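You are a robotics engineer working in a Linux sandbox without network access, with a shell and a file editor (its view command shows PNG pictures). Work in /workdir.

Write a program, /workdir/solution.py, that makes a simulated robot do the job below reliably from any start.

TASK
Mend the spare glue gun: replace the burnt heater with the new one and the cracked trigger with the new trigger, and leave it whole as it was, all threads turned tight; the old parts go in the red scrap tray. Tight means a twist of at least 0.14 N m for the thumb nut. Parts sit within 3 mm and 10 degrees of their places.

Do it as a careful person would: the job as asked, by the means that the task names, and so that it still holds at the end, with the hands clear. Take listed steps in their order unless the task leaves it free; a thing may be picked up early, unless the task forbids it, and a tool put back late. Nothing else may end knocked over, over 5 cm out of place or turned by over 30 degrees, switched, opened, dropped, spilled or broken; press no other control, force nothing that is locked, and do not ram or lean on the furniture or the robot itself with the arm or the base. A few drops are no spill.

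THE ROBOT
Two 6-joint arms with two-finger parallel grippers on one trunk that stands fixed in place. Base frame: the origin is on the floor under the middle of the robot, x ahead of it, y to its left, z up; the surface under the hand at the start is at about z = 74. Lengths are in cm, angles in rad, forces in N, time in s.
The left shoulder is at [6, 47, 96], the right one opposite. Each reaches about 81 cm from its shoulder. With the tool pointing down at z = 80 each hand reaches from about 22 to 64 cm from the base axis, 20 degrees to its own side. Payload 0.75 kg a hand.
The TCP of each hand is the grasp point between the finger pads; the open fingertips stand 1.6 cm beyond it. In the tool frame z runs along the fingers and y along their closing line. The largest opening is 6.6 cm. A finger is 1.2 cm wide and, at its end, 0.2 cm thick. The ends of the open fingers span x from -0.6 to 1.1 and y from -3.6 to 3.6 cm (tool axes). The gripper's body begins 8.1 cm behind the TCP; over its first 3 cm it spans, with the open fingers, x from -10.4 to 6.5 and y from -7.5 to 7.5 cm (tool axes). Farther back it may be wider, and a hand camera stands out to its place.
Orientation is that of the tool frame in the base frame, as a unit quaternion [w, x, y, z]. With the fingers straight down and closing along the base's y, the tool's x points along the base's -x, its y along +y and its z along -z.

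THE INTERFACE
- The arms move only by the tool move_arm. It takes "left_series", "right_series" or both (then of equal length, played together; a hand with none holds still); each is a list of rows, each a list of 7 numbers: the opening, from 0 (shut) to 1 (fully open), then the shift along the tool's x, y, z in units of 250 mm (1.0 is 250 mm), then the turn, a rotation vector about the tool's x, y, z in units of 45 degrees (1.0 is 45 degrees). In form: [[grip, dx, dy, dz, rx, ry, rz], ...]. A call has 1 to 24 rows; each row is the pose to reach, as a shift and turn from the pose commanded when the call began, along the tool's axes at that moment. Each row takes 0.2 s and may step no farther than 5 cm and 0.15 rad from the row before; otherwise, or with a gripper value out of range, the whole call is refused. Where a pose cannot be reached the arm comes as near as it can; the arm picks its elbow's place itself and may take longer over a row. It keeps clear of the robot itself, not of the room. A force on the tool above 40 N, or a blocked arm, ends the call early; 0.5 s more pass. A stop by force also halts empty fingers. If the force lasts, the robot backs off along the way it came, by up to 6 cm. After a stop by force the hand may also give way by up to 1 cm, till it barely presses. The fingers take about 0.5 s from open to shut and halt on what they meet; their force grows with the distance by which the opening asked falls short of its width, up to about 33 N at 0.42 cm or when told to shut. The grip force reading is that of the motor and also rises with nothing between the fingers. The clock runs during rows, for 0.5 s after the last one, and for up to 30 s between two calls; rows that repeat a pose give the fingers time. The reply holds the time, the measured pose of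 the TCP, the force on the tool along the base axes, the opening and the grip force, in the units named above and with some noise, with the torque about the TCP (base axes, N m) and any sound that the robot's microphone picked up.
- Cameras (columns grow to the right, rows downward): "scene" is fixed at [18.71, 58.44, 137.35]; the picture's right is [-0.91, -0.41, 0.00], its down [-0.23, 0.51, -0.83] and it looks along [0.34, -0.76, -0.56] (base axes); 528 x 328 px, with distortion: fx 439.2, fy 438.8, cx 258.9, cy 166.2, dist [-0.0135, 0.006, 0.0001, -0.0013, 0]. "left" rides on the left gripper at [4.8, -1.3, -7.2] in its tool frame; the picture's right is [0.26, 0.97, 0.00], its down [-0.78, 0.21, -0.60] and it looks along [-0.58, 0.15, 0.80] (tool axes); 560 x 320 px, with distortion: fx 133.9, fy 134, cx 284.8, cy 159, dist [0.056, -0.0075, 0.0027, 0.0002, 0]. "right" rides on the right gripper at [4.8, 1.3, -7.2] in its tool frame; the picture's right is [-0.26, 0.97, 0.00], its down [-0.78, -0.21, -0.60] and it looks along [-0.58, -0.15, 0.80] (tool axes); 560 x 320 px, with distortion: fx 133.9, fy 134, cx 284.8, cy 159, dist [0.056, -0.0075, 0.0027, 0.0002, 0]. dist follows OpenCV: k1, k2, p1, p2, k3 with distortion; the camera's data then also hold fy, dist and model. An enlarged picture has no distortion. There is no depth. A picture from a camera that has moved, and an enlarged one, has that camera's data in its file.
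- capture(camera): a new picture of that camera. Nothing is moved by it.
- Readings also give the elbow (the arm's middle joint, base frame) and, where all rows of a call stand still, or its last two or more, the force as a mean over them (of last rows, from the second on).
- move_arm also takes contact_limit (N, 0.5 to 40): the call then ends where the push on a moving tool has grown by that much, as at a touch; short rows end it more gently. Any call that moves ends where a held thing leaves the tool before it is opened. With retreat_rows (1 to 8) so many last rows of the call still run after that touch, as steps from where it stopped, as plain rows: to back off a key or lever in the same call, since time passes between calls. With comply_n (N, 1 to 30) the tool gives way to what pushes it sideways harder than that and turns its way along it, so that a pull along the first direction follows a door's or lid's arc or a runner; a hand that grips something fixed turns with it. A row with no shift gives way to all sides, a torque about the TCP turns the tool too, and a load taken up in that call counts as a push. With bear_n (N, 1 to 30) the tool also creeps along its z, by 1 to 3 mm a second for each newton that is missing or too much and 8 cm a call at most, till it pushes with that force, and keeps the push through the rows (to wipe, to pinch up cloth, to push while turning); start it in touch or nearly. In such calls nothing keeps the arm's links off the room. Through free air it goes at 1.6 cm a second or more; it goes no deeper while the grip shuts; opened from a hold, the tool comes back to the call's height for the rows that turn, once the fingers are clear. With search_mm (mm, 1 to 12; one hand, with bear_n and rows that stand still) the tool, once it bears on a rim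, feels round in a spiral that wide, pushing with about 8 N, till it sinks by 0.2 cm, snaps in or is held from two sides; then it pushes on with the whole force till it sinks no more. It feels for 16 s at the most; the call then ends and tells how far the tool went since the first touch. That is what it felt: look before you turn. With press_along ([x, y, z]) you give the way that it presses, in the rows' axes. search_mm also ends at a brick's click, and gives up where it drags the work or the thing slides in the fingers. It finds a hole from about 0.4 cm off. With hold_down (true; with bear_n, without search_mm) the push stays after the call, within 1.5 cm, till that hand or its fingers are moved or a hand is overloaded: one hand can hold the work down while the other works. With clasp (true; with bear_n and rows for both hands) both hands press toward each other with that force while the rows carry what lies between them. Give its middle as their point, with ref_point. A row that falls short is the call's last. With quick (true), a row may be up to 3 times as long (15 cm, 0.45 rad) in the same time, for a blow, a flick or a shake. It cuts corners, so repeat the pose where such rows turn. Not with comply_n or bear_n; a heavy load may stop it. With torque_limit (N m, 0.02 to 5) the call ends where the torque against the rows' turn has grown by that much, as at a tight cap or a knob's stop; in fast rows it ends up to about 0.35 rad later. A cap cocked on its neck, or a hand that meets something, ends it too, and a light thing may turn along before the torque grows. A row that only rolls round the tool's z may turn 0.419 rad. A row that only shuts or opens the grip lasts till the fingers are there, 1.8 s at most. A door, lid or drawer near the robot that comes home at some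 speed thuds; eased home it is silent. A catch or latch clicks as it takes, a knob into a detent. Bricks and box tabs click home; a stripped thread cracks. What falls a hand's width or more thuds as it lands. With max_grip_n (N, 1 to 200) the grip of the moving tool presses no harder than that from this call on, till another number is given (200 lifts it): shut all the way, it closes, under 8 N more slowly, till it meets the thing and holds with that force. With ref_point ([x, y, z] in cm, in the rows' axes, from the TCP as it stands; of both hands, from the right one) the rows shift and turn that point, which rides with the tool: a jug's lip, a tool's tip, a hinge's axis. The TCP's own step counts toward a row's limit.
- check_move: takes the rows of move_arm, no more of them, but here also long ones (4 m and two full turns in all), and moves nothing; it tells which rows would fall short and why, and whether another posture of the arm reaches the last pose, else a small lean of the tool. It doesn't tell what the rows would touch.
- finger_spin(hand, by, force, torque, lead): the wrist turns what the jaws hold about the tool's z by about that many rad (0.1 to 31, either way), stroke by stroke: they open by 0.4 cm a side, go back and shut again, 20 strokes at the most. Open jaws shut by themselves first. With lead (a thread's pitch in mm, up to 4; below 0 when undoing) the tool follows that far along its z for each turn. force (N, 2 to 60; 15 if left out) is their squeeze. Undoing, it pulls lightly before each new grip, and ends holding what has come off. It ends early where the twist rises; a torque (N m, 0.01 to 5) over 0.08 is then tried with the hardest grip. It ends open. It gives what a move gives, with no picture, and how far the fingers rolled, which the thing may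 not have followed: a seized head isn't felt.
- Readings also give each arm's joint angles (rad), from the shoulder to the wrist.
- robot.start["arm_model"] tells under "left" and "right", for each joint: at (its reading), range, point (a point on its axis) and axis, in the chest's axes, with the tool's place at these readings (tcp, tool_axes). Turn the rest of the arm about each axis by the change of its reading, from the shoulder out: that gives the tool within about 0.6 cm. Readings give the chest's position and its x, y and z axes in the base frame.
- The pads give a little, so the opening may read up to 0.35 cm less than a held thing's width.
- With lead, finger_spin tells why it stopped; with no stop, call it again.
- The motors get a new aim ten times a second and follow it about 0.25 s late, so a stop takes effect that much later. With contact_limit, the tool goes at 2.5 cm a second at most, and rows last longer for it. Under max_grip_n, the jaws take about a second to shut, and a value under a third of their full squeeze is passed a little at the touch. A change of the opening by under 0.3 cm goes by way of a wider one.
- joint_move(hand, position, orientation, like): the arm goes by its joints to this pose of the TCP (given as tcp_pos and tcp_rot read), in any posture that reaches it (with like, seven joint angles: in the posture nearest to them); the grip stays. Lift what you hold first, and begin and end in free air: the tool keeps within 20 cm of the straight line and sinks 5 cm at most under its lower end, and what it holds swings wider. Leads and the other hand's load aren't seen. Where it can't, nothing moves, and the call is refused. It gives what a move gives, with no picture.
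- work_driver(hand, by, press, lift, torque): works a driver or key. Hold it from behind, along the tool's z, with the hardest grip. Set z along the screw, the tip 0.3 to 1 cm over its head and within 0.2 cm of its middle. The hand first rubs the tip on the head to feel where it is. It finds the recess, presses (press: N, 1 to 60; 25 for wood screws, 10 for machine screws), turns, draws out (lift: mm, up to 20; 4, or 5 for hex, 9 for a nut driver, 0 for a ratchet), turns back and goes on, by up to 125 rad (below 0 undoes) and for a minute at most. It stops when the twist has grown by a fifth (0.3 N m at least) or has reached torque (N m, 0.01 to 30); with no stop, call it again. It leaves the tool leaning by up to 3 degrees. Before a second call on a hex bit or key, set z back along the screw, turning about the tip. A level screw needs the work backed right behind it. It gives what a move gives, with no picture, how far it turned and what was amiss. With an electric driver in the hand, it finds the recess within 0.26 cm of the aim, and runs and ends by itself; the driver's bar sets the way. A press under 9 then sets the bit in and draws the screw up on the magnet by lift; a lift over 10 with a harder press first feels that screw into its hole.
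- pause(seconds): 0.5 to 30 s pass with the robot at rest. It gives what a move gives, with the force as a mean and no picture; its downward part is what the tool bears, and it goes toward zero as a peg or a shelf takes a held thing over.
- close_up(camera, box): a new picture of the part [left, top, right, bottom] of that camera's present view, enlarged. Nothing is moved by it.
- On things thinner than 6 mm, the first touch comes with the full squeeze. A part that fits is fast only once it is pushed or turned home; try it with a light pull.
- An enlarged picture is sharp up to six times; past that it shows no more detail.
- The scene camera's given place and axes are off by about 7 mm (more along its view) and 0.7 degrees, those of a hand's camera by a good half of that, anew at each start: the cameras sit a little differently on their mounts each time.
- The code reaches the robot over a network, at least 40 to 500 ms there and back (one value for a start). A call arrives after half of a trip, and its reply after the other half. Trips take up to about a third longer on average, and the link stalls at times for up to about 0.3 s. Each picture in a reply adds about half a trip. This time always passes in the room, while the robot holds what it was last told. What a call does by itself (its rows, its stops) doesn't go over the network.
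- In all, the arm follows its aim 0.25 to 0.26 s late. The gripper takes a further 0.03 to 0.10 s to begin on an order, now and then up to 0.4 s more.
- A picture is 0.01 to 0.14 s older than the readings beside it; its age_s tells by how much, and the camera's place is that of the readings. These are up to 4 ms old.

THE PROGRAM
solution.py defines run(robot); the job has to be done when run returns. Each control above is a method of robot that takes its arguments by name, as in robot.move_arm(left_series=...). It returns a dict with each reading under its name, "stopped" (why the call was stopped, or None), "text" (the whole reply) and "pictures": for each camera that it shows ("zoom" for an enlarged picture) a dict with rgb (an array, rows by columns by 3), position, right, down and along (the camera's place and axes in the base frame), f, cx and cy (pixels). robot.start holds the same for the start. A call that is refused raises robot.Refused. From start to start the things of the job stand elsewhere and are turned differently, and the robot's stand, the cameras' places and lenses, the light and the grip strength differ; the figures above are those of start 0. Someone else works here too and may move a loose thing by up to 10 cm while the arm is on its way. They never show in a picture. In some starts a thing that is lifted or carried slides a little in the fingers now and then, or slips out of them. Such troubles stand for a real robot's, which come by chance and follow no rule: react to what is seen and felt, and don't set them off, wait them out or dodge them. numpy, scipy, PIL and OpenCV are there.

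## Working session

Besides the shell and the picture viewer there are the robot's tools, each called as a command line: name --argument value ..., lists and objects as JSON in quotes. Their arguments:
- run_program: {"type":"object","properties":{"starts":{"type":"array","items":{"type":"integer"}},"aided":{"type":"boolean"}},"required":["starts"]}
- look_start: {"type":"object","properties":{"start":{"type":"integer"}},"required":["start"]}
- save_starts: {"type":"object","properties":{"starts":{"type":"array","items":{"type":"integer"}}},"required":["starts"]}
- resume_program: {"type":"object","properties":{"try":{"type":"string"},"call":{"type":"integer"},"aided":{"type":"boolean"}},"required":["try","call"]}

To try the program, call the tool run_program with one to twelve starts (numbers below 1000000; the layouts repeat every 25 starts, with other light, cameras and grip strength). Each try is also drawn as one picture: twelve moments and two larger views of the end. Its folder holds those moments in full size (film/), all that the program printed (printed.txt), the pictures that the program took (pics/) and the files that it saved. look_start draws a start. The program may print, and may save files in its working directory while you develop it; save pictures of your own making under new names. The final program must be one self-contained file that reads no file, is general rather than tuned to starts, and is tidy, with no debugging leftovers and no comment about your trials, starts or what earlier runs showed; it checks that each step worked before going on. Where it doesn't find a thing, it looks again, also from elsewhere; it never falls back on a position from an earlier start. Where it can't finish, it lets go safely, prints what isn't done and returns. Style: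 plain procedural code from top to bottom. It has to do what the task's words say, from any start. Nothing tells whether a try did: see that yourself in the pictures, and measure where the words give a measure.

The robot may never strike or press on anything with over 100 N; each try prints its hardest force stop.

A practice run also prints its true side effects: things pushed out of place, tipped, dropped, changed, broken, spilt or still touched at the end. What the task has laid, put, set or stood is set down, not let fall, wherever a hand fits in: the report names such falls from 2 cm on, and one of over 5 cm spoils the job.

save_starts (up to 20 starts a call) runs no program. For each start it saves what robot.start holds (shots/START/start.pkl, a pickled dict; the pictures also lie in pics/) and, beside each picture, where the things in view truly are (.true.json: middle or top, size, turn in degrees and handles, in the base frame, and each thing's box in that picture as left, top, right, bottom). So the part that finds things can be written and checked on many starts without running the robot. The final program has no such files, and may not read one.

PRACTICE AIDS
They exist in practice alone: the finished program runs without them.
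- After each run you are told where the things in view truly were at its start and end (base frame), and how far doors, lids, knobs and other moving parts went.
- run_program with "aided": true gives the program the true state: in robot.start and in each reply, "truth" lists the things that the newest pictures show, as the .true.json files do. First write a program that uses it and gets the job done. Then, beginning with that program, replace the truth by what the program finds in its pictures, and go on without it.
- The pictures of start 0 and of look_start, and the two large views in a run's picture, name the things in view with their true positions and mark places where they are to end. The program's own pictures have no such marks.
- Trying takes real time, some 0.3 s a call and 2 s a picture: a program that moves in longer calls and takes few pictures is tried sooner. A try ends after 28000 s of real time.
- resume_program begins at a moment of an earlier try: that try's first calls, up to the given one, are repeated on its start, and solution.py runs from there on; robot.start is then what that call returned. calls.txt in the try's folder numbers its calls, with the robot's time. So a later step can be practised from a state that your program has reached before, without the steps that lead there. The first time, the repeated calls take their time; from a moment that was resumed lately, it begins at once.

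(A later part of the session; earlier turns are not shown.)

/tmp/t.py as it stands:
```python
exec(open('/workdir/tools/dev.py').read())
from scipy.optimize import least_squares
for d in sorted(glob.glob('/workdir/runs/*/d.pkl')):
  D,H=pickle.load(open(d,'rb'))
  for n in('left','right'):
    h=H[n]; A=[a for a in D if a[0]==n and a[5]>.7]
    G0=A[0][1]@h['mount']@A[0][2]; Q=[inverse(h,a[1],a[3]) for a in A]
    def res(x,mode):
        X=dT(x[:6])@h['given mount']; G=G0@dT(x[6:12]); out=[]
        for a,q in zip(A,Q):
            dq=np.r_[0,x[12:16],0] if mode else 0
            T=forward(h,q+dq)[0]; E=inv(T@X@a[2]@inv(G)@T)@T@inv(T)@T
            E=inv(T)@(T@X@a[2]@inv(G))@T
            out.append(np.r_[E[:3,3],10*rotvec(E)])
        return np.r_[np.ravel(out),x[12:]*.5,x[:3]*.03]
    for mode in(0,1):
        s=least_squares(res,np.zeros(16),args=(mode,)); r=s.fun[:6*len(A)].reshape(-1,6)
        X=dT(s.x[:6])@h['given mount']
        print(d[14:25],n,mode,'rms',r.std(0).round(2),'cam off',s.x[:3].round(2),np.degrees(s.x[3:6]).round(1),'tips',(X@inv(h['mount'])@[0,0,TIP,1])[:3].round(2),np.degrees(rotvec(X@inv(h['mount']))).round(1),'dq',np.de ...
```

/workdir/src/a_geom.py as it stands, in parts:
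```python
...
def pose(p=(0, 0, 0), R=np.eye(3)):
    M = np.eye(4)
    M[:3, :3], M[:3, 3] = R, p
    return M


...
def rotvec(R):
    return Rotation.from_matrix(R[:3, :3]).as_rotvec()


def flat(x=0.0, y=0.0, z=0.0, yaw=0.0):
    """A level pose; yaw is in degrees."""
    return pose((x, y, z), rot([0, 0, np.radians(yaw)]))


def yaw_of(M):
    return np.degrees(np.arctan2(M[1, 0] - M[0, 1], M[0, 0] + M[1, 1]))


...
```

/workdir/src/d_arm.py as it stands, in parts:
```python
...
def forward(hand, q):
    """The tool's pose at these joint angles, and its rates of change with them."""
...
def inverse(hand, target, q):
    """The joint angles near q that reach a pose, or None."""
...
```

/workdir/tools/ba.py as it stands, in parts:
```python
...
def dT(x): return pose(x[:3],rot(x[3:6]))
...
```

run_program --starts '[0,1,5]' --aided true

```text
start 0: the program ran to its end; ended at 82 s after 54 calls; force stops 0; side effects: none; picture: runs/011_start0/film.png
truly, at the start (base frame, cm): new heater middle [50.4, -33.0, 76.2], turned -21.0 degrees; new trigger middle [32.3, -2.1, 76.2], turned 169.0 degrees; glue gun cover middle [43.2, -0.7, 77.3], turned -90.0 degrees; thumb nut middle [49.4, -1.5, 78.7], turned -90.0 degrees; thumb nut middle [38.8, -6.2, 78.7], turned -90.0 degrees; burnt heater middle [48.2, 4.4, 76.5], turned -90.0 degrees; cracked trigger middle [43.2, -1.6, 76.4], turned -90.0 degrees; red scrap tray top [43.3, -18.9, 75.6], turned 75.0 degrees; beige project board middle [40.5, 0.0, 75.0], turned -90.0 degrees; glue gun body middle [43.2, -0.8, 77.1], turned -90.0 degrees; red scrap tray middle [43.3, -18.9, 76.4], turned -105.0 degrees; glue gun leaflet middle [70.0, 6.9, 87.3], turned -85.0 degrees
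truly, at the end (base frame, cm): new heater middle [50.4, -33.0, 76.2], turned -21.0 degrees; new trigger middle [32.3, -2.1, 76.2], turned 169.0 degrees; glue gun cover middle [43.2, -0.7, 77.3], turned -90.0 degrees; thumb nut middle [49.4, -1.5, 78.7], turned -90.0 degrees; thumb nut middle [38.8, -6.2, 78.7], turned -90.0 degrees; burnt heater middle [48.2, 4.4, 76.5], turned -90.0 degrees; cracked trigger middle [43.2, -1.6, 76.4], turned -90.0 degrees; red scrap tray top [43.3, -18.9, 75.6], turned 75.0 degrees; glue gun body middle [43.2, -0.8, 77.1], turned -90.0 degrees; beige project board middle [40.5, 0.0, 75.0], turned -90.0 degrees; red scrap tray middle [43.3, -18.9, 76.4], turned -105.0 degrees; glue gun leaflet middle [70.0, 6.9, 87.3], turned -85.0 degrees
True [ 4.81 -1.68 -7.56] rv[-31.4 -23.7  72.5] [ 4.85 -1.32 -7.18] rv[-31.1 -23.9  72.3]
0 [42.65 -1.53 75.42] rv[ -3.9  -0.1 -90.3] 0.81
1 [42.77 -1.13 75.42] rv[ -3.9  -0.4 -90.4] 0.89
2 [42.41 -0.91 75.4 ] rv[ -3.8  -0.8 -90.5] 0.89
3 [42.75 -1.13 75.41] rv[ -3.9  -0.5 -90.4] 0.89
4 [42.64 -1.55 75.43] rv[ -4.   -0.1 -90.4] 0.82
5 [42.23 -1.59 75.42] rv[ -3.8  -0.4 -90.4] 0.86
6 [42.05 -1.23 75.41] rv[ -3.2  -0.9 -90.2] 0.84
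7 [42.89 -1.32 75.39] rv[ -3.9   0.  -89.9] 0.79
8 [43.21 -1.   75.55] rv[ -3.2  -0.1 -89.4] 0.77
9 [43.3  -0.75 75.46] rv[ -3.1  -0.4 -89.4] 0.85
skip 10
11 [42.41 -1.66 75.13] rv[ -3.6   0.1 -90.2] 0.82
12 [42.62 -1.55 75.45] rv[ -4.   -0.1 -90.4] 0.81
True [ 4.55  1.42 -7.94] rv[-25.8 -33.5 101. ] [ 4.76  1.26 -7.25] rv[-25.6 -33.3 100.8]
0 [43.23 -0.45 75.26] rv[  0.    1.3 -91.5] 0.92
1 [42.92 -0.44 75.32] rv[  0.    1.  -91.5] 0.88
2 [42.82 -0.73 75.34] rv[  0.2   1.  -91.4] 0.83
3 [42.9  -0.41 75.31] rv[  0.    1.  -91.5] 0.88
4 [43.2  -0.44 75.26] rv[  0.1   1.3 -91.6] 0.92
5 [43.31 -0.69 75.33] rv[  0.2   1.8 -91.4] 0.86
6 [43.07 -0.9  75.33] rv[ -0.    1.6 -91.5] 0.88
7 [43.31 -0.55 75.26] rv[ -0.    1.5 -91.8] 0.92
8 [43.31 -0.56 75.38] rv[  0.2   1.8 -91.9] 0.89
9 [43.07 -0.56 75.42] rv[ -0.3   1.8 -92. ] 0.9
skip 10
11 [43.3  -0.22 75.4 ] rv[  0.7   1.5 -91.7] 0.84
12 [43.21 -0.42 75.27] rv[  0.1   1.4 -91.5] 0.93

start 1: the program ran to its end; ended at 89 s after 54 calls; force stops 0; side effects: none; picture: runs/011_start1/film.png
truly, at the start (base frame, cm): new heater middle [52.1, -20.8, 76.2], turned 36.0 degrees; new trigger middle [54.4, -2.9, 76.2], turned -179.0 degrees; glue gun cover middle [43.2, -0.7, 77.3], turned -90.0 degrees; thumb nut middle [49.4, -1.5, 78.7], turned -90.0 degrees; thumb nut middle [38.8, -6.2, 78.7], turned -90.0 degrees; burnt heater middle [48.2, 4.4, 76.5], turned -90.0 degrees; cracked trigger middle [43.2, -1.6, 76.4], turned -90.0 degrees; red scrap tray top [36.5, -22.9, 75.6], turned 154.0 degrees; red scrap tray middle [36.5, -22.9, 76.4], turned -26.0 degrees; glue gun body middle [43.2, -0.8, 77.1], turned -90.0 degrees; beige project board middle [40.5, 0.0, 75.0], turned -90.0 degrees
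truly, at the end (base frame, cm): new heater middle [52.1, -20.8, 76.2], turned 36.0 degrees; new trigger middle [54.4, -2.9, 76.2], turned -179.0 degrees; glue gun cover middle [43.2, -0.7, 77.3], turned -90.0 degrees; thumb nut middle [49.4, -1.5, 78.7], turned -90.0 degrees; thumb nut middle [38.8, -6.2, 78.7], turned -90.0 degrees; burnt heater middle [48.2, 4.4, 76.5], turned -90.0 degrees; cracked trigger middle [43.2, -1.6, 76.4], turned -90.0 degrees; red scrap tray top [36.5, -22.9, 75.6], turned 154.0 degrees; glue gun body middle [43.2, -0.8, 77.1], turned -90.0 degrees; beige project board middle [40.5, 0.0, 75.0], turned -90.0 degrees; red scrap tray middle [36.5, -22.9, 76.4], turned -26.0 degrees; glue gun leaflet middle [72.5, 0.7, 87.3], turned -88.0 degrees
True [ 5.18 -1.22 -7.27] rv[-31.1 -24.   72.2] [ 4.86 -1.33 -7.23] rv[-31.2 -24.   72.5]
0 [44.01 -0.23 74.87] rv[  3.7   1.  -91.2] 0.82
1 [44.1   0.19 74.8 ] rv[  3.9   0.6 -91.3] 0.9
2 [43.76  0.43 74.86] rv[  4.    0.2 -91.4] 0.85
3 [44.12  0.22 74.82] rv[  4.    0.6 -91.3] 0.89
4 [44.03 -0.19 74.9 ] rv[  3.9   1.  -91.2] 0.82
5 [43.62 -0.19 74.87] rv[  4.    1.  -91.2] 0.86
6 [43.47  0.13 74.79] rv[  4.6  -0.2 -91. ] 0.81
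7 [43.87 -0.48 74.87] rv[  3.8   1.1 -91.5] 0.8
8 [43.74 -0.53 74.94] rv[  3.7   1.1 -91.9] 0.8
9 [43.83 -0.26 74.83] rv[  3.8   0.9 -92. ] 0.87
skip 10
11 [44.28 -0.08 75.  ] rv[  4.    0.7 -91.1] 0.83
12 [44.02 -0.17 74.9 ] rv[  3.9   1.  -91.2] 0.83
True [ 4.21  1.17 -6.93] rv[-25.5 -33.2 100.6] [ 4.77  1.21 -7.2 ] rv[-25.7 -33.5 100.8]
0 [42.79  0.88 75.47] rv[  2.8   2.5 -88.8] 0.93
1 [42.51  0.81 75.53] rv[  2.6   1.9 -88.7] 0.87
2 [42.48  0.5  75.54] rv[  3.    2.  -88.7] 0.82
3 [42.5   0.83 75.48] rv[  2.7   1.9 -88.8] 0.86
4 [42.8   0.92 75.45] rv[  2.8   2.4 -88.7] 0.94
5 [42.98  0.7  75.55] rv[  3.1   3.1 -88.6] 0.86
6 [42.76  0.41 75.59] rv[  3.3   2.8 -88.5] 0.84
7 [42.83  0.63 75.45] rv[  2.7   2.8 -89.1] 0.93
8 [43.09  0.29 75.65] rv[  3.1   1.8 -89.5] 0.85
9 [42.83  0.22 75.7 ] rv[  2.4   1.8 -89.6] 0.86
skip 10
11 [42.75  1.13 75.84] rv[  3.3   2.8 -88.8] 0.87
12 [42.75  0.92 75.48] rv[  2.8   2.5 -88.8] 0.93

start 5: the program ran to its end; ended at 85 s after 54 calls; force stops 0; side effects: none; picture: runs/011_start5/film.png
truly, at the start (base frame, cm): new heater middle [60.0, -25.2, 76.2], turned 92.0 degrees; new trigger middle [48.9, -19.0, 76.2], turned -29.0 degrees; glue gun cover middle [48.2, -5.7, 77.3], turned -90.0 degrees; thumb nut middle [54.4, -6.5, 78.7], turned -90.0 degrees; thumb nut middle [43.8, -11.2, 78.7], turned -90.0 degrees; burnt heater middle [53.2, -0.6, 76.5], turned -90.0 degrees; cracked trigger middle [48.2, -6.6, 76.4], turned -90.0 degrees; red scrap tray top [36.4, -24.0, 75.6], turned 86.0 degrees; red scrap tray middle [36.4, -24.0, 76.4], turned -94.0 degrees; glue gun body middle [48.2, -5.8, 77.1], turned -90.0 degrees; beige project board middle [45.5, -5.0, 75.0], turned -90.0 degrees
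truly, at the end (base frame, cm): new heater middle [60.0, -25.2, 76.2], turned 92.0 degrees; new trigger middle [48.9, -19.0, 76.2], turned -29.0 degrees; glue gun cover middle [48.2, -5.7, 77.3], turned -90.0 degrees; thumb nut middle [54.4, -6.5, 78.7], turned -90.0 degrees; thumb nut middle [43.8, -11.2, 78.7], turned -90.0 degrees; burnt heater middle [53.2, -0.6, 76.5], turned -90.0 degrees; cracked trigger middle [48.2, -6.6, 76.4], turned -90.0 degrees; red scrap tray top [36.4, -24.0, 75.6], turned 86.0 degrees; glue gun body middle [48.2, -5.8, 77.1], turned -90.0 degrees; beige project board middle [45.5, -5.0, 75.0], turned -90.0 degrees; red scrap tray middle [36.4, -24.0, 76.4], turned -94.0 degrees; glue gun leaflet middle [76.6, -0.2, 87.3], turned -83.0 degrees
True [ 4.38 -1.34 -7.57] rv[-31.  -23.9  72.2] [ 4.85 -1.31 -7.2 ] rv[-31.2 -24.   72.3]
0 [49.3  -4.74 74.53] rv[  3.3   1.7 -87.7] 0.77
1 [49.37 -4.35 74.52] rv[  3.2   1.5 -87.9] 0.84
2 [49.04 -4.11 74.52] rv[  3.2   1.3 -88. ] 0.86
3 [49.36 -4.35 74.54] rv[  3.2   1.5 -87.9] 0.84
4 [49.3  -4.72 74.55] rv[  3.3   1.7 -87.7] 0.78
5 [48.87 -4.78 74.57] rv[  2.9   1.4 -88. ] 0.79
6 [48.66 -4.4  74.52] rv[  2.9   1.7 -88. ] 0.79
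7 [49.17 -5.02 74.57] rv[  3.1   1.8 -88. ] 0.75
8 [48.75 -5.3  74.61] rv[  1.7   2.  -88.6] 0.72
9 [48.85 -5.07 74.51] rv[  1.9   1.8 -88.6] 0.8
skip 10
11 [49.44 -4.32 74.64] rv[  3.5   1.5 -87.8] 0.78
12 [49.31 -4.72 74.53] rv[  3.3   1.7 -87.8] 0.77
True [ 4.55  1.12 -7.58] rv[-25.5 -33.4 101.1] [ 4.79  1.26 -7.23] rv[-25.7 -33.4 100.8]
0 [48.44 -6.36 74.95] rv[ -2.1  -0.3 -88.7] 0.92
1 [48.11 -6.32 74.95] rv[ -2.2  -0.6 -88.8] 0.87
2 [47.92 -6.64 74.95] rv[ -2.2  -0.3 -88.7] 0.86
3 [48.07 -6.35 74.96] rv[ -2.2  -0.6 -88.7] 0.88
4 [48.43 -6.4  74.92] rv[ -2.2  -0.3 -88.7] 0.93
5 [48.54 -6.71 74.96] rv[ -2.   -0.1 -88.6] 0.85
6 [48.22 -6.92 74.92] rv[ -2.3  -0.4 -88.7] 0.88
7 [48.59 -6.31 74.94] rv[ -2.2  -0.1 -88.8] 0.91
8 [48.78 -6.47 74.9 ] rv[ -1.9  -0.8 -88.9] 0.89
9 [48.55 -6.35 74.82] rv[ -1.8  -1.  -88.9] 0.91
skip 10
11 [48.1  -6.3  74.89] rv[ -1.7   0.9 -88.8] 0.81
12 [48.47 -6.37 74.95] rv[ -2.1  -0.3 -88.7] 0.91
```

```bash
cd /workdir; python3 /tmp/t.py
```

```text
011_start0/ left 0 rms [0.09 0.12 0.06 0.05 0.05 0.07] cam off [ 0.35 -0.43 -0.26] [-0.7 -0.3 -4.7] tips [ 0.4  -0.11  1.72] [-0.3 -0.4 -4.7] dq [0. 0. 0. 0.]
011_start0/ left 1 rms [0.03 0.02 0.02 0.02 0.03 0.02] cam off [ 0.36 -0.37 -0.07] [-0.6 -0.2 -1.6] tips [ 0.4  -0.06  1.9 ] [-0.2 -0.3 -1.6] dq [-2.1  0.8 -3.3 -0.1]
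011_start0/ right 0 rms [0.06 0.06 0.03 0.05 0.04 0.04] cam off [ 0.06  0.16 -0.51] [ 0.1 -0.3  1.2] tips [0.29 0.01 1.8 ] [ 0.2 -0.1  0.9] dq [0. 0. 0. 0.]
011_start0/ right 1 rms [0.02 0.03 0.03 0.03 0.03 0.01] cam off [ 0.07  0.13 -1.11] [ 0.  -0.4 -1.1] tips [ 0.3  -0.02  1.21] [ 0.1 -0.1 -1.3] dq [ 0.7 -2.5 -2.1  0.9]
011_start1/ left 0 rms [0.1  0.1  0.07 0.05 0.06 0.05] cam off [ 0.75  0.1  -0.2 ] [ 0.2 -0.2  2.6] tips [ 0.43 -0.02  1.43] [-0.  -0.2  2.8] dq [0. 0. 0. 0.]
011_start1/ left 1 rms [0.05 0.02 0.05 0.02 0.04 0.02] cam off [0.75 0.03 0.06] [ 0.  -0.3 -0.5] tips [ 0.42 -0.07  1.69] [-0.2 -0.3 -0.3] dq [-0.6  0.3  3.  -1.6]
011_start1/ right 0 rms [0.11 0.09 0.09 0.04 0.05 0.06] cam off [-0.22 -0.06  1.29] [0.3 0.1 3.2] tips [ 0.31 -0.01  2.6 ] [ 0.3 -0.2  3.5] dq [0. 0. 0. 0.]
011_start1/ right 1 rms [0.04 0.04 0.03 0.03 0.03 0.01] cam off [-0.21 -0.07  0.19] [0.2 0.  1.3] tips [ 0.31 -0.04  1.5 ] [ 0.2 -0.3  1.5] dq [-1.7 -1.7 -2.6  3. ]
011_start5/ left 0 rms [0.08 0.07 0.04 0.03 0.03 0.04] cam off [-0.08 -0.01 -0.56] [0.2 0.3 4.8] tips [0.36 0.05 1.38] [0.1 0.  5. ] dq [0. 0. 0. 0.]
011_start5/ left 1 rms [0.04 0.02 0.04 0.02 0.02 0.02] cam off [-0.08 -0.03 -0.32] [0.1 0.2 2.7] tips [0.36 0.02 1.62] [ 0.  -0.1  2.8] dq [-1.6 -0.   1.9 -1.3]
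011_start5/ right 0 rms [0.06 0.05 0.08 0.05 0.04 0.01] cam off [ 0.13 -0.15 -0.65] [0.1 0.1 3.1] tips [0.32 0.02 1.27] [ 0.1 -0.   2.7] dq [0. 0. 0. 0.]
011_start5/ right 1 rms [0.03 0.04 0.02 0.02 0.03 0.01] cam off [ 0.13 -0.16 -0.19] [-0.   0.2  1.6] tips [0.32 0.01 1.74] [ 0.  -0.   1.2] dq [-15.1  -0.7  -0.6  -2.1]
```

```bash
cd /workdir; cat > /tmp/t.py <<'E'
exec(open('/workdir/tools/dev.py').read())
from scipy.optimize import least_squares
for d in sorted(glob.glob('/workdir/runs/011*/d.pkl')):
  D,H=pickle.load(open(d,'rb'))
  for n in('left','right'):
    h=H[n]; A=[a for a in D if a[0]==n and a[5]>.7]
    X0=pose((.34,0,0))@h['mount']
    G0=A[0][1]@X0@A[0][2]; G0=flat(*G0[:3,3],yaw_of(G0)); Q=[inverse(h,a[1],a[3]) for a in A]
    def res(x,use,pr=True):
        X=dT(x[:6])@X0; G=G0@dT(x[6:12]); out=[]
        for k in use:
            a,q=A[k],Q[k]
            T=forward(h,q+np.r_[0,x[12:17]])[0]
            E=inv(T)@(T@X@a[2]@inv(G))@T
            out.append(np.r_[E[:3,3]/.04,rotvec(E)/.003])
        return np.r_[np.ravel(out),x[:6]/[.05,.03,.15,.005,.005,.005],x[9:11]/TS,x[12:]/.05] if pr else np.array(out)*[.04,.04,.04,.17,.17,.17]
    for TS,use in((.001,range(len(A))),(.02,range(len(A))),(.001,[0]),(.001,[0,2,9]),(.001,[2,6,9,10])):
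        s=least_squares(res,np.zeros(17),args=(use,)); r=res(s.x,range(len(A)),False)
        print(d[18:25],n[0],TS,len(use),'rms',np.sqrt((r**2).mean(0)).round(2),'X',s.x[:3].round(2),'G',(G0@dT(s.x[6:12]))[:3,3].round(1),np.degrees(s.x[9:11]).round(1),'dq',np.degrees(s.x[12:]).round(1))
E
python3 /tmp/t.py
```

```text
start0/ l 0.001 12 rms [0.04 0.02 0.02 0.12 0.16 0.09] X [ 0.07 -0.04  0.1 ] G [43.8  0.3 74.7] [0. 0.] dq [ 0.5  0.2 -3.3  0.2  1.6]
start0/ l 0.02 12 rms [0.04 0.02 0.02 0.11 0.16 0.09] X [ 0.07 -0.04  0.11] G [43.9  0.1 75.4] [ 0.4 -0.4] dq [-0.2  0.2 -3.3  0.2  1.6]
start0/ l 0.001 1 rms [0.09 0.09 0.03 0.25 0.33 0.11] X [-0. -0.  0.] G [43.9  0.2 75.2] [-0. -0.] dq [ 0.2  0.2 -3.5  0.2  0.1]
start0/ l 0.001 3 rms [0.04 0.03 0.02 0.12 0.16 0.09] X [ 0.06 -0.03  0.04] G [43.9  0.1 74.4] [-0. -0.] dq [ 1.2 -0.5 -3.3  0.2  1.6]
start0/ l 0.001 4 rms [0.03 0.05 0.03 0.24 0.17 0.12] X [ 0.09 -0.03  0.06] G [43.6  0.3 74.9] [0. 0.] dq [ 0.3  0.2 -3.1  0.5  1.5]
start0/ r 0.001 12 rms [0.03 0.04 0.03 0.18 0.19 0.09] X [-0.04 -0.   -0.08] G [43.7 -1.1 75. ] [ 0. -0.] dq [ 0.9 -1.1 -1.3  0.5 -0.4]
start0/ r 0.02 12 rms [0.02 0.03 0.03 0.16 0.17 0.05] X [-0.04 -0.01 -0.15] G [44.2 -1.1 75.1] [ 0.9 -0.2] dq [ 1.3 -1.8 -2.   0.4 -1.1]
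start0/ r 0.001 1 rms [0.05 0.05 0.04 0.22 0.24 0.13] X [ 0.  0. -0.] G [43.5 -1.2 75.2] [-0.  0.] dq [ 0.1  0.1 -1.2  0.1  0. ]
start0/ r 0.001 3 rms [0.04 0.04 0.04 0.19 0.2  0.09] X [-0.04  0.01  0.  ] G [43.5 -1.3 75.7] [ 0. -0.] dq [-0.4  0.1 -1.3  0.6 -0.4]
start0/ r 0.001 4 rms [0.05 0.05 0.04 0.22 0.26 0.09] X [-0.02  0.01 -0.01] G [43.8 -1.  74.8] [ 0. -0.] dq [ 1.5 -1.7 -1.4  0.6 -0.1]
start1/ l 0.001 12 rms [0.05 0.03 0.05 0.13 0.21 0.14] X [ 0.08 -0.06 -0.03] G [42.7 -1.7 74.3] [0. 0.] dq [ 0.8 -0.4  3.5 -1.5  0.9]
start1/ l 0.02 12 rms [0.05 0.02 0.05 0.13 0.2  0.1 ] X [ 0.08 -0.06  0.04] G [42.9 -1.5 74.7] [0.6 0.2] dq [ 0.1  0.2  2.9 -1.4  0.3]
start1/ l 0.001 1 rms [0.12 0.09 0.07 0.26 0.44 0.1 ] X [ 0. -0. -0.] G [42.7 -1.6 75.6] [0. 0.] dq [-0.4 -0.4  3.2 -0.4 -0. ]
start1/ l 0.001 3 rms [0.05 0.03 0.05 0.12 0.25 0.14] X [ 0.07 -0.04  0.  ] G [42.8 -1.8 74.2] [0. 0.] dq [ 1.  -0.5  3.4 -1.6  1. ]
start1/ l 0.001 4 rms [0.05 0.07 0.07 0.25 0.19 0.16] X [ 0.09 -0.04 -0.05] G [42.5 -1.6 74.7] [0. 0.] dq [ 0.2  0.2  3.6 -1.2  0.7]
start1/ r 0.001 12 rms [0.04 0.04 0.04 0.2  0.2  0.13] X [-0.02 -0.03  0.04] G [42.7 -1.3 74.8] [ 0. -0.] dq [ 1.  -0.9 -1.9  2.8  2.3]
start1/ r 0.02 12 rms [0.04 0.04 0.03 0.19 0.19 0.08] X [-0.02 -0.03 -0.02] G [43.3 -1.1 75.3] [1.1 0.1] dq [ 0.9 -1.5 -2.6  2.8  1.5]
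start1/ r 0.001 1 rms [0.15 0.09 0.06 0.27 0.37 0.1 ] X [-0.  0.  0.] G [42.6 -1.2 74. ] [-0.  0.] dq [ 0.9  0.9 -1.9  0.9  0.1]
start1/ r 0.001 3 rms [0.06 0.05 0.04 0.19 0.25 0.15] X [-0.06 -0.01  0.03] G [42.7 -1.3 75.1] [ 0. -0.] dq [ 0.4 -0.4 -1.9  2.8  2.1]
start1/ r 0.001 4 rms [0.05 0.08 0.05 0.34 0.28 0.1 ] X [-0.02 -0.    0.06] G [42.9 -1.2 74.5] [ 0. -0.] dq [ 1.6 -1.5 -2.1  2.9  2.4]
start5/ l 0.001 12 rms [0.04 0.04 0.04 0.17 0.14 0.15] X [ 0.03 -0.01 -0.09] G [48.3 -6.6 75. ] [0. 0.] dq [ 0.4 -0.8  2.6 -1.2 -2.1]
start5/ l 0.02 12 rms [0.04 0.03 0.04 0.13 0.14 0.11] X [ 0.02 -0.    0.01] G [48.4 -6.3 75.6] [0.8 0.3] dq [-0.7 -0.   1.9 -1.2 -2.9]
start5/ l 0.001 1 rms [0.1  0.06 0.05 0.45 0.28 0.22] X [ 0. -0. -0.] G [48.4 -6.3 75.8] [0. 0.] dq [-0.6 -0.6  2.8 -0.6  0. ]
start5/ l 0.001 3 rms [0.05 0.04 0.05 0.14 0.19 0.17] X [ 0.06 -0.   -0.01] G [48.1 -6.5 75. ] [0. 0.] dq [ 0.1 -0.5  2.7 -1.2 -2.2]
start5/ l 0.001 4 rms [0.05 0.04 0.05 0.18 0.14 0.15] X [ 0.02 -0.   -0.09] G [48.2 -6.4 75.3] [0. 0.] dq [-0.2 -0.3  2.6 -1.2 -2. ]
start5/ r 0.001 12 rms [0.04 0.06 0.03 0.26 0.21 0.06] X [-0.02  0.01  0.12] G [49.1 -5.8 74.7] [ 0. -0.] dq [ 0.3 -0.2  0.1 -1.9  2.1]
start5/ r 0.02 12 rms [0.04 0.06 0.03 0.24 0.19 0.04] X [-0.01  0.01  0.07] G [49.8 -5.4 76.6] [1.9 1. ] dq [-1.2 -0.7 -0.3 -1.9  1.5]
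start5/ r 0.001 1 rms [0.09 0.12 0.08 0.36 0.23 0.05] X [ 0.  0. -0.] G [48.8 -5.8 76. ] [-0. -0.] dq [-0.6 -0.6  0.3 -0.6  0. ]
start5/ r 0.001 3 rms [0.07 0.08 0.03 0.3  0.23 0.07] X [-0.04  0.01  0.04] G [49.3 -5.4 73.6] [ 0. -0.] dq [ 2.2 -1.6  0.2 -2.4  2.5]
start5/ r 0.001 4 rms [0.05 0.07 0.04 0.32 0.33 0.05] X [-0.03  0.03  0.11] G [49.  -5.9 74.9] [-0.  0.] dq [-0.1 -0.   0.  -1.8  2.3]
```

```bash
cd /workdir && ls . src tools runs && cat src/a_geom.py src/b_fit.py
```

```text
.:
pics
runs
shots
solution.py
src
start0
tools
view

runs:
003_start0
004_start0
005_start0
006_start0
007_start0
008_start0
009_start0
010_start0
011_start0
011_start1
011_start5

src:
a_geom.py
b_fit.py
c_shapes.py
d_arm.py

tools:
__pycache__
ba.py
common.py
dev.py
dev0.py
lay.py
lay2.py
m_cover.py
mont.py
import cv2
import numpy as np
from scipy.spatial.transform import Rotation

# ---------------------------------------------------------------- poses (4 x 4 matrices, cm)

inv = np.linalg.inv
norm = np.linalg.norm


def pose(p=(0, 0, 0), R=np.eye(3)):
    M = np.eye(4)
    M[:3, :3], M[:3, 3] = R, p
    return M


def rot(v):
    return Rotation.from_rotvec(v).as_matrix()


def rotvec(R):
    return Rotation.from_matrix(R[:3, :3]).as_rotvec()


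def flat(x=0.0, y=0.0, z=0.0, yaw=0.0):
    """A level pose; yaw is in degrees."""
    return pose((x, y, z), rot([0, 0, np.radians(yaw)]))


def yaw_of(M):
    return np.degrees(np.arctan2(M[1, 0] - M[0, 1], M[0, 0] + M[1, 1]))


def tilt_of(M):
    return np.degrees(np.arccos(np.clip(M[2, 2], -1, 1)))


def wrap(degrees):
    return (degrees + 180) % 360 - 180


def apply(M, points):
    return np.asarray(points, float) @ M[:3, :3].T + M[:3, 3]


def unit(v):
    return v / np.maximum(norm(v, axis=-1, keepdims=True), 1e-12)


def about(point, R):
    """The turn R about a point."""
    point = np.asarray(point, float)
    return pose(point - R @ point, R)


# ---------------------------------------------------------------- shapes made of edges and faces

def ring(r, x=0.0, y=0.0, n=24):
    a = np.arange(n) * 2 * np.pi / n
    return np.c_[x + r * np.cos(a), y + r * np.sin(a)]


def rect(x0, x1, y0, y1):
    return np.array([[x0, y0], [x1, y0], [x1, y1], [x0, y1]], float)


def level(outline, z):
    return np.c_[np.asarray(outline, float), np.full(len(outline), float(z))]


def cross2(a, b):
    return a[..., 0] * b[..., 1] - a[..., 1] * b[..., 0]


def inset(outline, d):
    """An anticlockwise outline, moved inward by d."""
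    p = np.asarray(outline, float)
    n = unit(np.roll(p, -1, 0) - p)[:, ::-1] * [-1, 1]
    m = np.roll(n, 1, 0)
    return p + d * (n + m) / (1 + (n * m).sum(1, keepdims=True))


def triangles_of(outline):
    """Index triples that tile an anticlockwise outline."""
    left, out = list(range(len(outline))), []
    while len(left) > 3:
        for k in range(len(left)):
            ear = [left[k - 1], left[k], left[(k + 1) % len(left)]]
            t, rest = outline[ear], outline[[i for i in left if i not in ear]]
            inside = np.all([cross2(t[(j + 1) % 3] - t[j], rest - t[j]) > 1e-9 for j in range(3)], 0)
            if cross2(t[1] - t[0], t[2] - t[1]) >= 0 and not inside.any():
                break
        out.append(ear)
        left.pop(k)
    return out + [left]


def loft(*levels, skip=()):
    """A solid through anticlockwise outlines, lowest first. The outlines in skip give no edges.

    An edge row holds both ends, the normals of its two faces and whether it is sharp;
    an edge that is not sharp shows only where it lies on the silhouette."""
    P = np.array(levels, float)
    Q = np.roll(P, -1, 1)
    n = P.shape[1]
    side = unit(np.cross(Q[1:] - P[:-1], P[1:] - Q[:-1]))
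    faces = np.concatenate([np.tile([0, 0, -1.0], (1, n, 1)), side, np.tile([0, 0, 1.0], (1, n, 1))])
    keep = [k for k in range(len(P)) if k not in skip]
    rims = np.concatenate([P, Q, faces[:-1], faces[1:]], 2)[keep].reshape(-1, 12)
    ribs = np.concatenate([P[:-1], P[1:], np.roll(side, 1, 1), side], 2).reshape(-1, 12)
    edges = np.vstack([rims, ribs])
    edges = np.c_[edges, (edges[:, 6:9] * edges[:, 9:12]).sum(1) < 0.8]
    tris = [np.stack([P[:-1], Q[:-1], Q[1:]], 2).reshape(-1, 3, 3), np.stack([P[:-1], Q[1:], P[1:]], 2).reshape(-1, 3, 3),
            P[-1][triangles_of(P[-1, :, :2])], P[0][triangles_of(P[0, :, :2])][:, ::-1]]
    return {"edges": edges, "tris": np.vstack(tris)}


def prism(outline, z0, z1, skip=()):
    return loft(level(outline, z0), level(outline, z1), skip=skip)


def lathe(profile, x=0.0, y=0.0, n=24, skip=()):
    return loft(*[level(ring(r, x, y, n), z) for r, z in profile], skip=skip)


def mark(outline, z):
    """A closed line on a level face."""
    P = level(outline, z)
    return {"edges": np.c_[P, np.roll(P, -1, 0), np.tile([0, 0, 1, 0, 0, 1, 1], (len(P), 1))], "tris": np.zeros((0, 3, 3))}


def moved(shape, M):
    e, R = shape["edges"], M[:3, :3]
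    edges = np.c_[apply(M, e[:, :3]), apply(M, e[:, 3:6]), e[:, 6:9] @ R.T, e[:, 9:12] @ R.T, e[:, 12]]
    tris = apply(M, shape["tris"])
    return {"edges": edges, "tris": tris if np.linalg.det(R) > 0 else tris[:, ::-1]}


def join(*shapes):
    return {key: np.vstack([s[key] for s in shapes]) for key in ("edges", "tris")}


def bulk(shape):
    """A shape that only hides others."""
    return {"edges": shape["edges"][:0], "tris": shape["tris"]}


# ---------------------------------------------------------------- fitting shapes to pictures

def pixels(pic, points):
    """Where points, given in the camera's axes, lie in a picture."""
    depth = np.maximum(points[..., 2], 0.05)
    x, y = points[..., 0] / depth, points[..., 1] / depth
    if "dist" in pic:
        k1, k2, p1, p2, k3 = pic["dist"]
        r = np.minimum(x * x + y * y, 6.0)
        s = 1 + k1 * r + k2 * r * r + k3 * r ** 3
        x, y = x * s + 2 * p1 * x * y + p2 * (r + 2 * x * x), y * s + p1 * (r + 2 * y * y) + 2 * p2 * x * y
    return np.stack([pic["f"] * x + pic["cx"], pic.get("fy", pic["f"]) * y + pic["cy"]], -1)


def in_picture(pic, uv, margin=3):
    h, w = pic["rgb"].shape[:2]
    return (uv[..., 0] > margin) & (uv[..., 0] < w - 1 - margin) & (uv[..., 1] > margin) & (uv[..., 1] < h - 1 - margin)


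def sample(image, uv):
    uv = uv.astype(np.float32)
    return cv2.remap(image, uv[..., 0], uv[..., 1], cv2.INTER_LINEAR, borderMode=cv2.BORDER_REPLICATE)


def tones(pic):
    """The picture as lightness, red against green, and yellow against blue."""
    if "tones" not in pic:
        rgb = cv2.GaussianBlur(pic["rgb"].astype(np.float32), (0, 0), 0.7)
        r, g, b = np.moveaxis(np.sqrt(rgb / 255 + 0.02), 2, 0)
        pic["tones"] = np.dstack([(r + g + b) / 3, 1.5 * (r - g), 0.5 * (r + g) - b])
    return pic["tones"]


def hidden(points, tris, slack=0.04):
    """Which points (camera's axes) lie behind one of the triangles."""
    a, b, c = tris[:, 0], tris[:, 1], tris[:, 2]
    normal = unit(np.cross(b - a, c - a))
    offset = (normal * a).sum(1)
    front = offset < -1e-6
    a, b, c, normal, offset = a[front], b[front], c[front], normal[front], offset[front]
    rays = points.astype(np.float32)
    covered = rays @ normal.T.astype(np.float32) < (offset - slack).astype(np.float32)
    for p, q in ((a, b), (b, c), (c, a)):
        covered &= rays @ unit(np.cross(q, p)).T.astype(np.float32) >= 0
    return covered.any(1)


def edge_samples(pic, shape, M, blockers=(), spacing=5.0):
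    """The visible edge points of a shape at pose M (camera's axes), as edge numbers and shares of their lengths."""
    e = moved(shape, M)["edges"]
    middle = (e[:, :3] + e[:, 3:6]) / 2
    f1, f2 = -(e[:, 6:9] * unit(middle)).sum(1), -(e[:, 9:12] * unit(middle)).sum(1)
    shows = np.where(e[:, 12] > 0, np.maximum(f1, f2) > 0.02, f1 * f2 < 0) & (np.minimum(e[:, 2], e[:, 5]) > 0.5)
    length = np.minimum(norm(pixels(pic, e[:, :3]) - pixels(pic, e[:, 3:6]), axis=1), 1500) * shows
    count = np.diff(np.r_[0, np.round(np.cumsum(length) / spacing)]).astype(int)
    index = np.repeat(np.arange(len(e)), count)
    share = (np.arange(len(index)) - np.repeat(np.cumsum(count) - count, count) + 0.5) / count[index]
    points = e[index, :3] + share[:, None] * (e[index, 3:6] - e[index, :3])
    seen = in_picture(pic, pixels(pic, points))
    index, share, points = index[seen], share[seen], points[seen]
    outward = unit(e[index, 6:9] + e[index, 9:12])
    seen = ~hidden(points + 0.015 * outward, np.vstack([apply(M, shape["tris"]), *blockers]))
    return index[seen], share[seen]


def edge_points(shape, index, share):
    e = shape["edges"][index]
    return e[:, :3] + share[:, None] * (e[:, 3:6] - e[:, :3]), unit(e[:, 3:6] - e[:, :3])


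def edge_normals(pic, M, points, along):
    uv = pixels(pic, apply(M, points))
    tangent = unit(pixels(pic, apply(M, points + 0.01 * along)) - uv)
    return uv, tangent[:, ::-1] * [-1, 1]


def edge_strength(pic, uv, normal, reach):
    """How sharply the picture changes across each edge point, at half-pixel steps to either side."""
    steps = np.arange(-2 * reach - 4, 2 * reach + 5) / 2
    line = uv[:, None] + steps[None, :, None] * normal[:, None]
    tangent = normal[:, None, ::-1] * [1, -1]
    profile = sum(sample(tones(pic), line + k * tangent) for k in (-2, -1, 0, 1, 2)) / 5
    slope = profile[:, 4:] - profile[:, :-4]
    return norm(slope, axis=2) * in_picture(pic, line[:, 2:-2], 1), steps[2:-2]


def edge_peaks(pic, uv, normal, reach, most=4):
    """The places and weights of the strongest picture edges across each edge point."""
    strength, steps = edge_strength(pic, uv, normal, reach)
    before, here, after = strength[:, :-2], strength[:, 1:-1], strength[:, 2:]
    peak = np.where((here > before) & (here >= after) & (before > 0) & (after > 0), here, 0)
    place = steps[1:-1] + 0.25 * (before - after) / np.minimum(before - 2 * here + after, -1e-9)
    best = np.argsort(-peak, 1)[:, :most]
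    peak, place = np.take_along_axis(peak, best, 1), np.take_along_axis(place, best, 1)
    weight = np.clip((peak - 0.008) / 0.04, 0, 1)
    return np.where(weight > 0, place, 99.0), weight


def nearest_peak(place, weight, shift, width):
    """For edge points that have shifted: the miss to the likeliest peak, and its robust weight."""
    miss = place - shift[:, None]
    vote = weight * np.exp(-0.5 * (miss / width) ** 2)
    best = vote.argmax(1)
    rows = np.arange(len(best))
    return miss[rows, best], vote[rows, best]


def nudged(M, x):
    return M @ pose(x[:3], rot(x[3:]))


def slid(pic, M, points, along, span, turn):
    """The level shift and turn of pose M (camera's axes) that lays the edge points best on picture edges."""
    centre = points.mean(0)
    scale = pic["f"] / max(apply(M, centre)[2], 1.0)
    step = max(span / 12, 1.5 / scale)
    smooth = cv2.GaussianBlur(tones(pic), (0, 0), max(0.45 * step * scale, 0.5))
    gx, gy = [cv2.Sobel(smooth, cv2.CV_32F, *d) * (0.3 * max(step * scale, 2.0)) for d in ((1, 0), (0, 1))]
    grid = np.arange(-int(span / step), int(span / step) + 1) * step
    shifts = np.array([(x, y) for x in grid for y in grid])
    size = np.percentile(norm(points - centre, axis=1), 90)
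    count = int(min(np.radians(turn) * size / step, 12))
    best = (-1, np.eye(4))
    for angle in np.arange(-count, count + 1) * np.radians(turn) / max(count, 1):
        turned = about(centre, rot([0, 0, angle]))
        uv, normal = edge_normals(pic, M, apply(turned, points), along @ turned[:3, :3].T)
        dx, dy = [(pixels(pic, apply(M @ pose(d) @ turned, points)) - uv) * 10 for d in ((0.1, 0, 0), (0, 0.1, 0))]
        at = uv + shifts[:, :1, None] * dx + shifts[:, 1:, None] * dy
        normal = normal.astype(np.float32)
        across = norm(sample(gx, at) * normal[:, :1] + sample(gy, at) * normal[:, 1:], axis=2)
        score = (across / (across + 0.08) * in_picture(pic, at)).mean(1) * (1 - 0.08 * (shifts ** 2).sum(1) / span ** 2)
        if score.max() > best[0]:
            best = (score.max(), pose((*shifts[score.argmax()], 0)) @ turned)
    return best[1]


def fit(pics, shape, guess, spread, span=0.0, turn=0.0, others=(), reach=9):
    """The pose of a shape that suits the pictures best, and how well (0 to 1).

    spread: how far the guess may be off along and about its own axes (cm, degrees).
    span, turn: the range of a first level search. others: (shape, pose) pairs that may hide it."""
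    M = guess
    sigma = np.r_[spread[:3], np.radians(spread[3:])]
    views = [inv(pic["pose"]) for pic in pics]
    blockers = [[pic["fingers"]] + [apply(V @ P, s["tris"]) for s, P in others] for pic, V in zip(pics, views)]
    if span:
        points, along = edge_points(shape, *edge_samples(pics[0], shape, views[0] @ M, blockers[0]))
        if len(points) < 12:
            return guess, 0.0
        every = len(points) // 250 + 1
        M = guess = M @ slid(pics[0], views[0] @ M, points[::every], along[::every], span, turn)
    for stage, (reach, width) in enumerate(((reach, 0.4 * reach), (5, 2.0), (3, 1.2), (3, 0.9))):
        if stage in (0, 2):
            seen = [edge_points(shape, *edge_samples(pic, shape, V @ M, b, 4.0)) for pic, V, b in zip(pics, views, blockers)]
            if sum(len(points) for points, _ in seen) < 12:
                return guess, 0.0
        rows = []
        for pic, V, (points, along) in zip(pics, views, seen):
            if len(points):
                uv, normal = edge_normals(pic, V @ M, points, along)
                slopes = [((pixels(pic, apply(V @ nudged(M, d), points)) - uv) * normal).sum(1) for d in np.eye(6) * 1e-5]
                rows.append((np.array(slopes).T * 1e5, *edge_peaks(pic, uv, normal, reach)))
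        J, place, weight = [np.vstack(column) for column in zip(*rows)]
        back = inv(M) @ guess
        back, x = np.r_[back[:3, 3], rotvec(back)], np.zeros(6)
        for k in range(8):
            miss, vote = nearest_peak(place, weight, J @ x, width * (1.6 if k < 3 else 1))
            trust = vote / (4 * width ** 2)
            x += np.linalg.solve(J.T @ (J * trust[:, None]) + np.diag(sigma ** -2), J.T @ (trust * miss) + (back - x) / sigma ** 2)
        M = nudged(M, x)
    return M, float(vote.mean())
```

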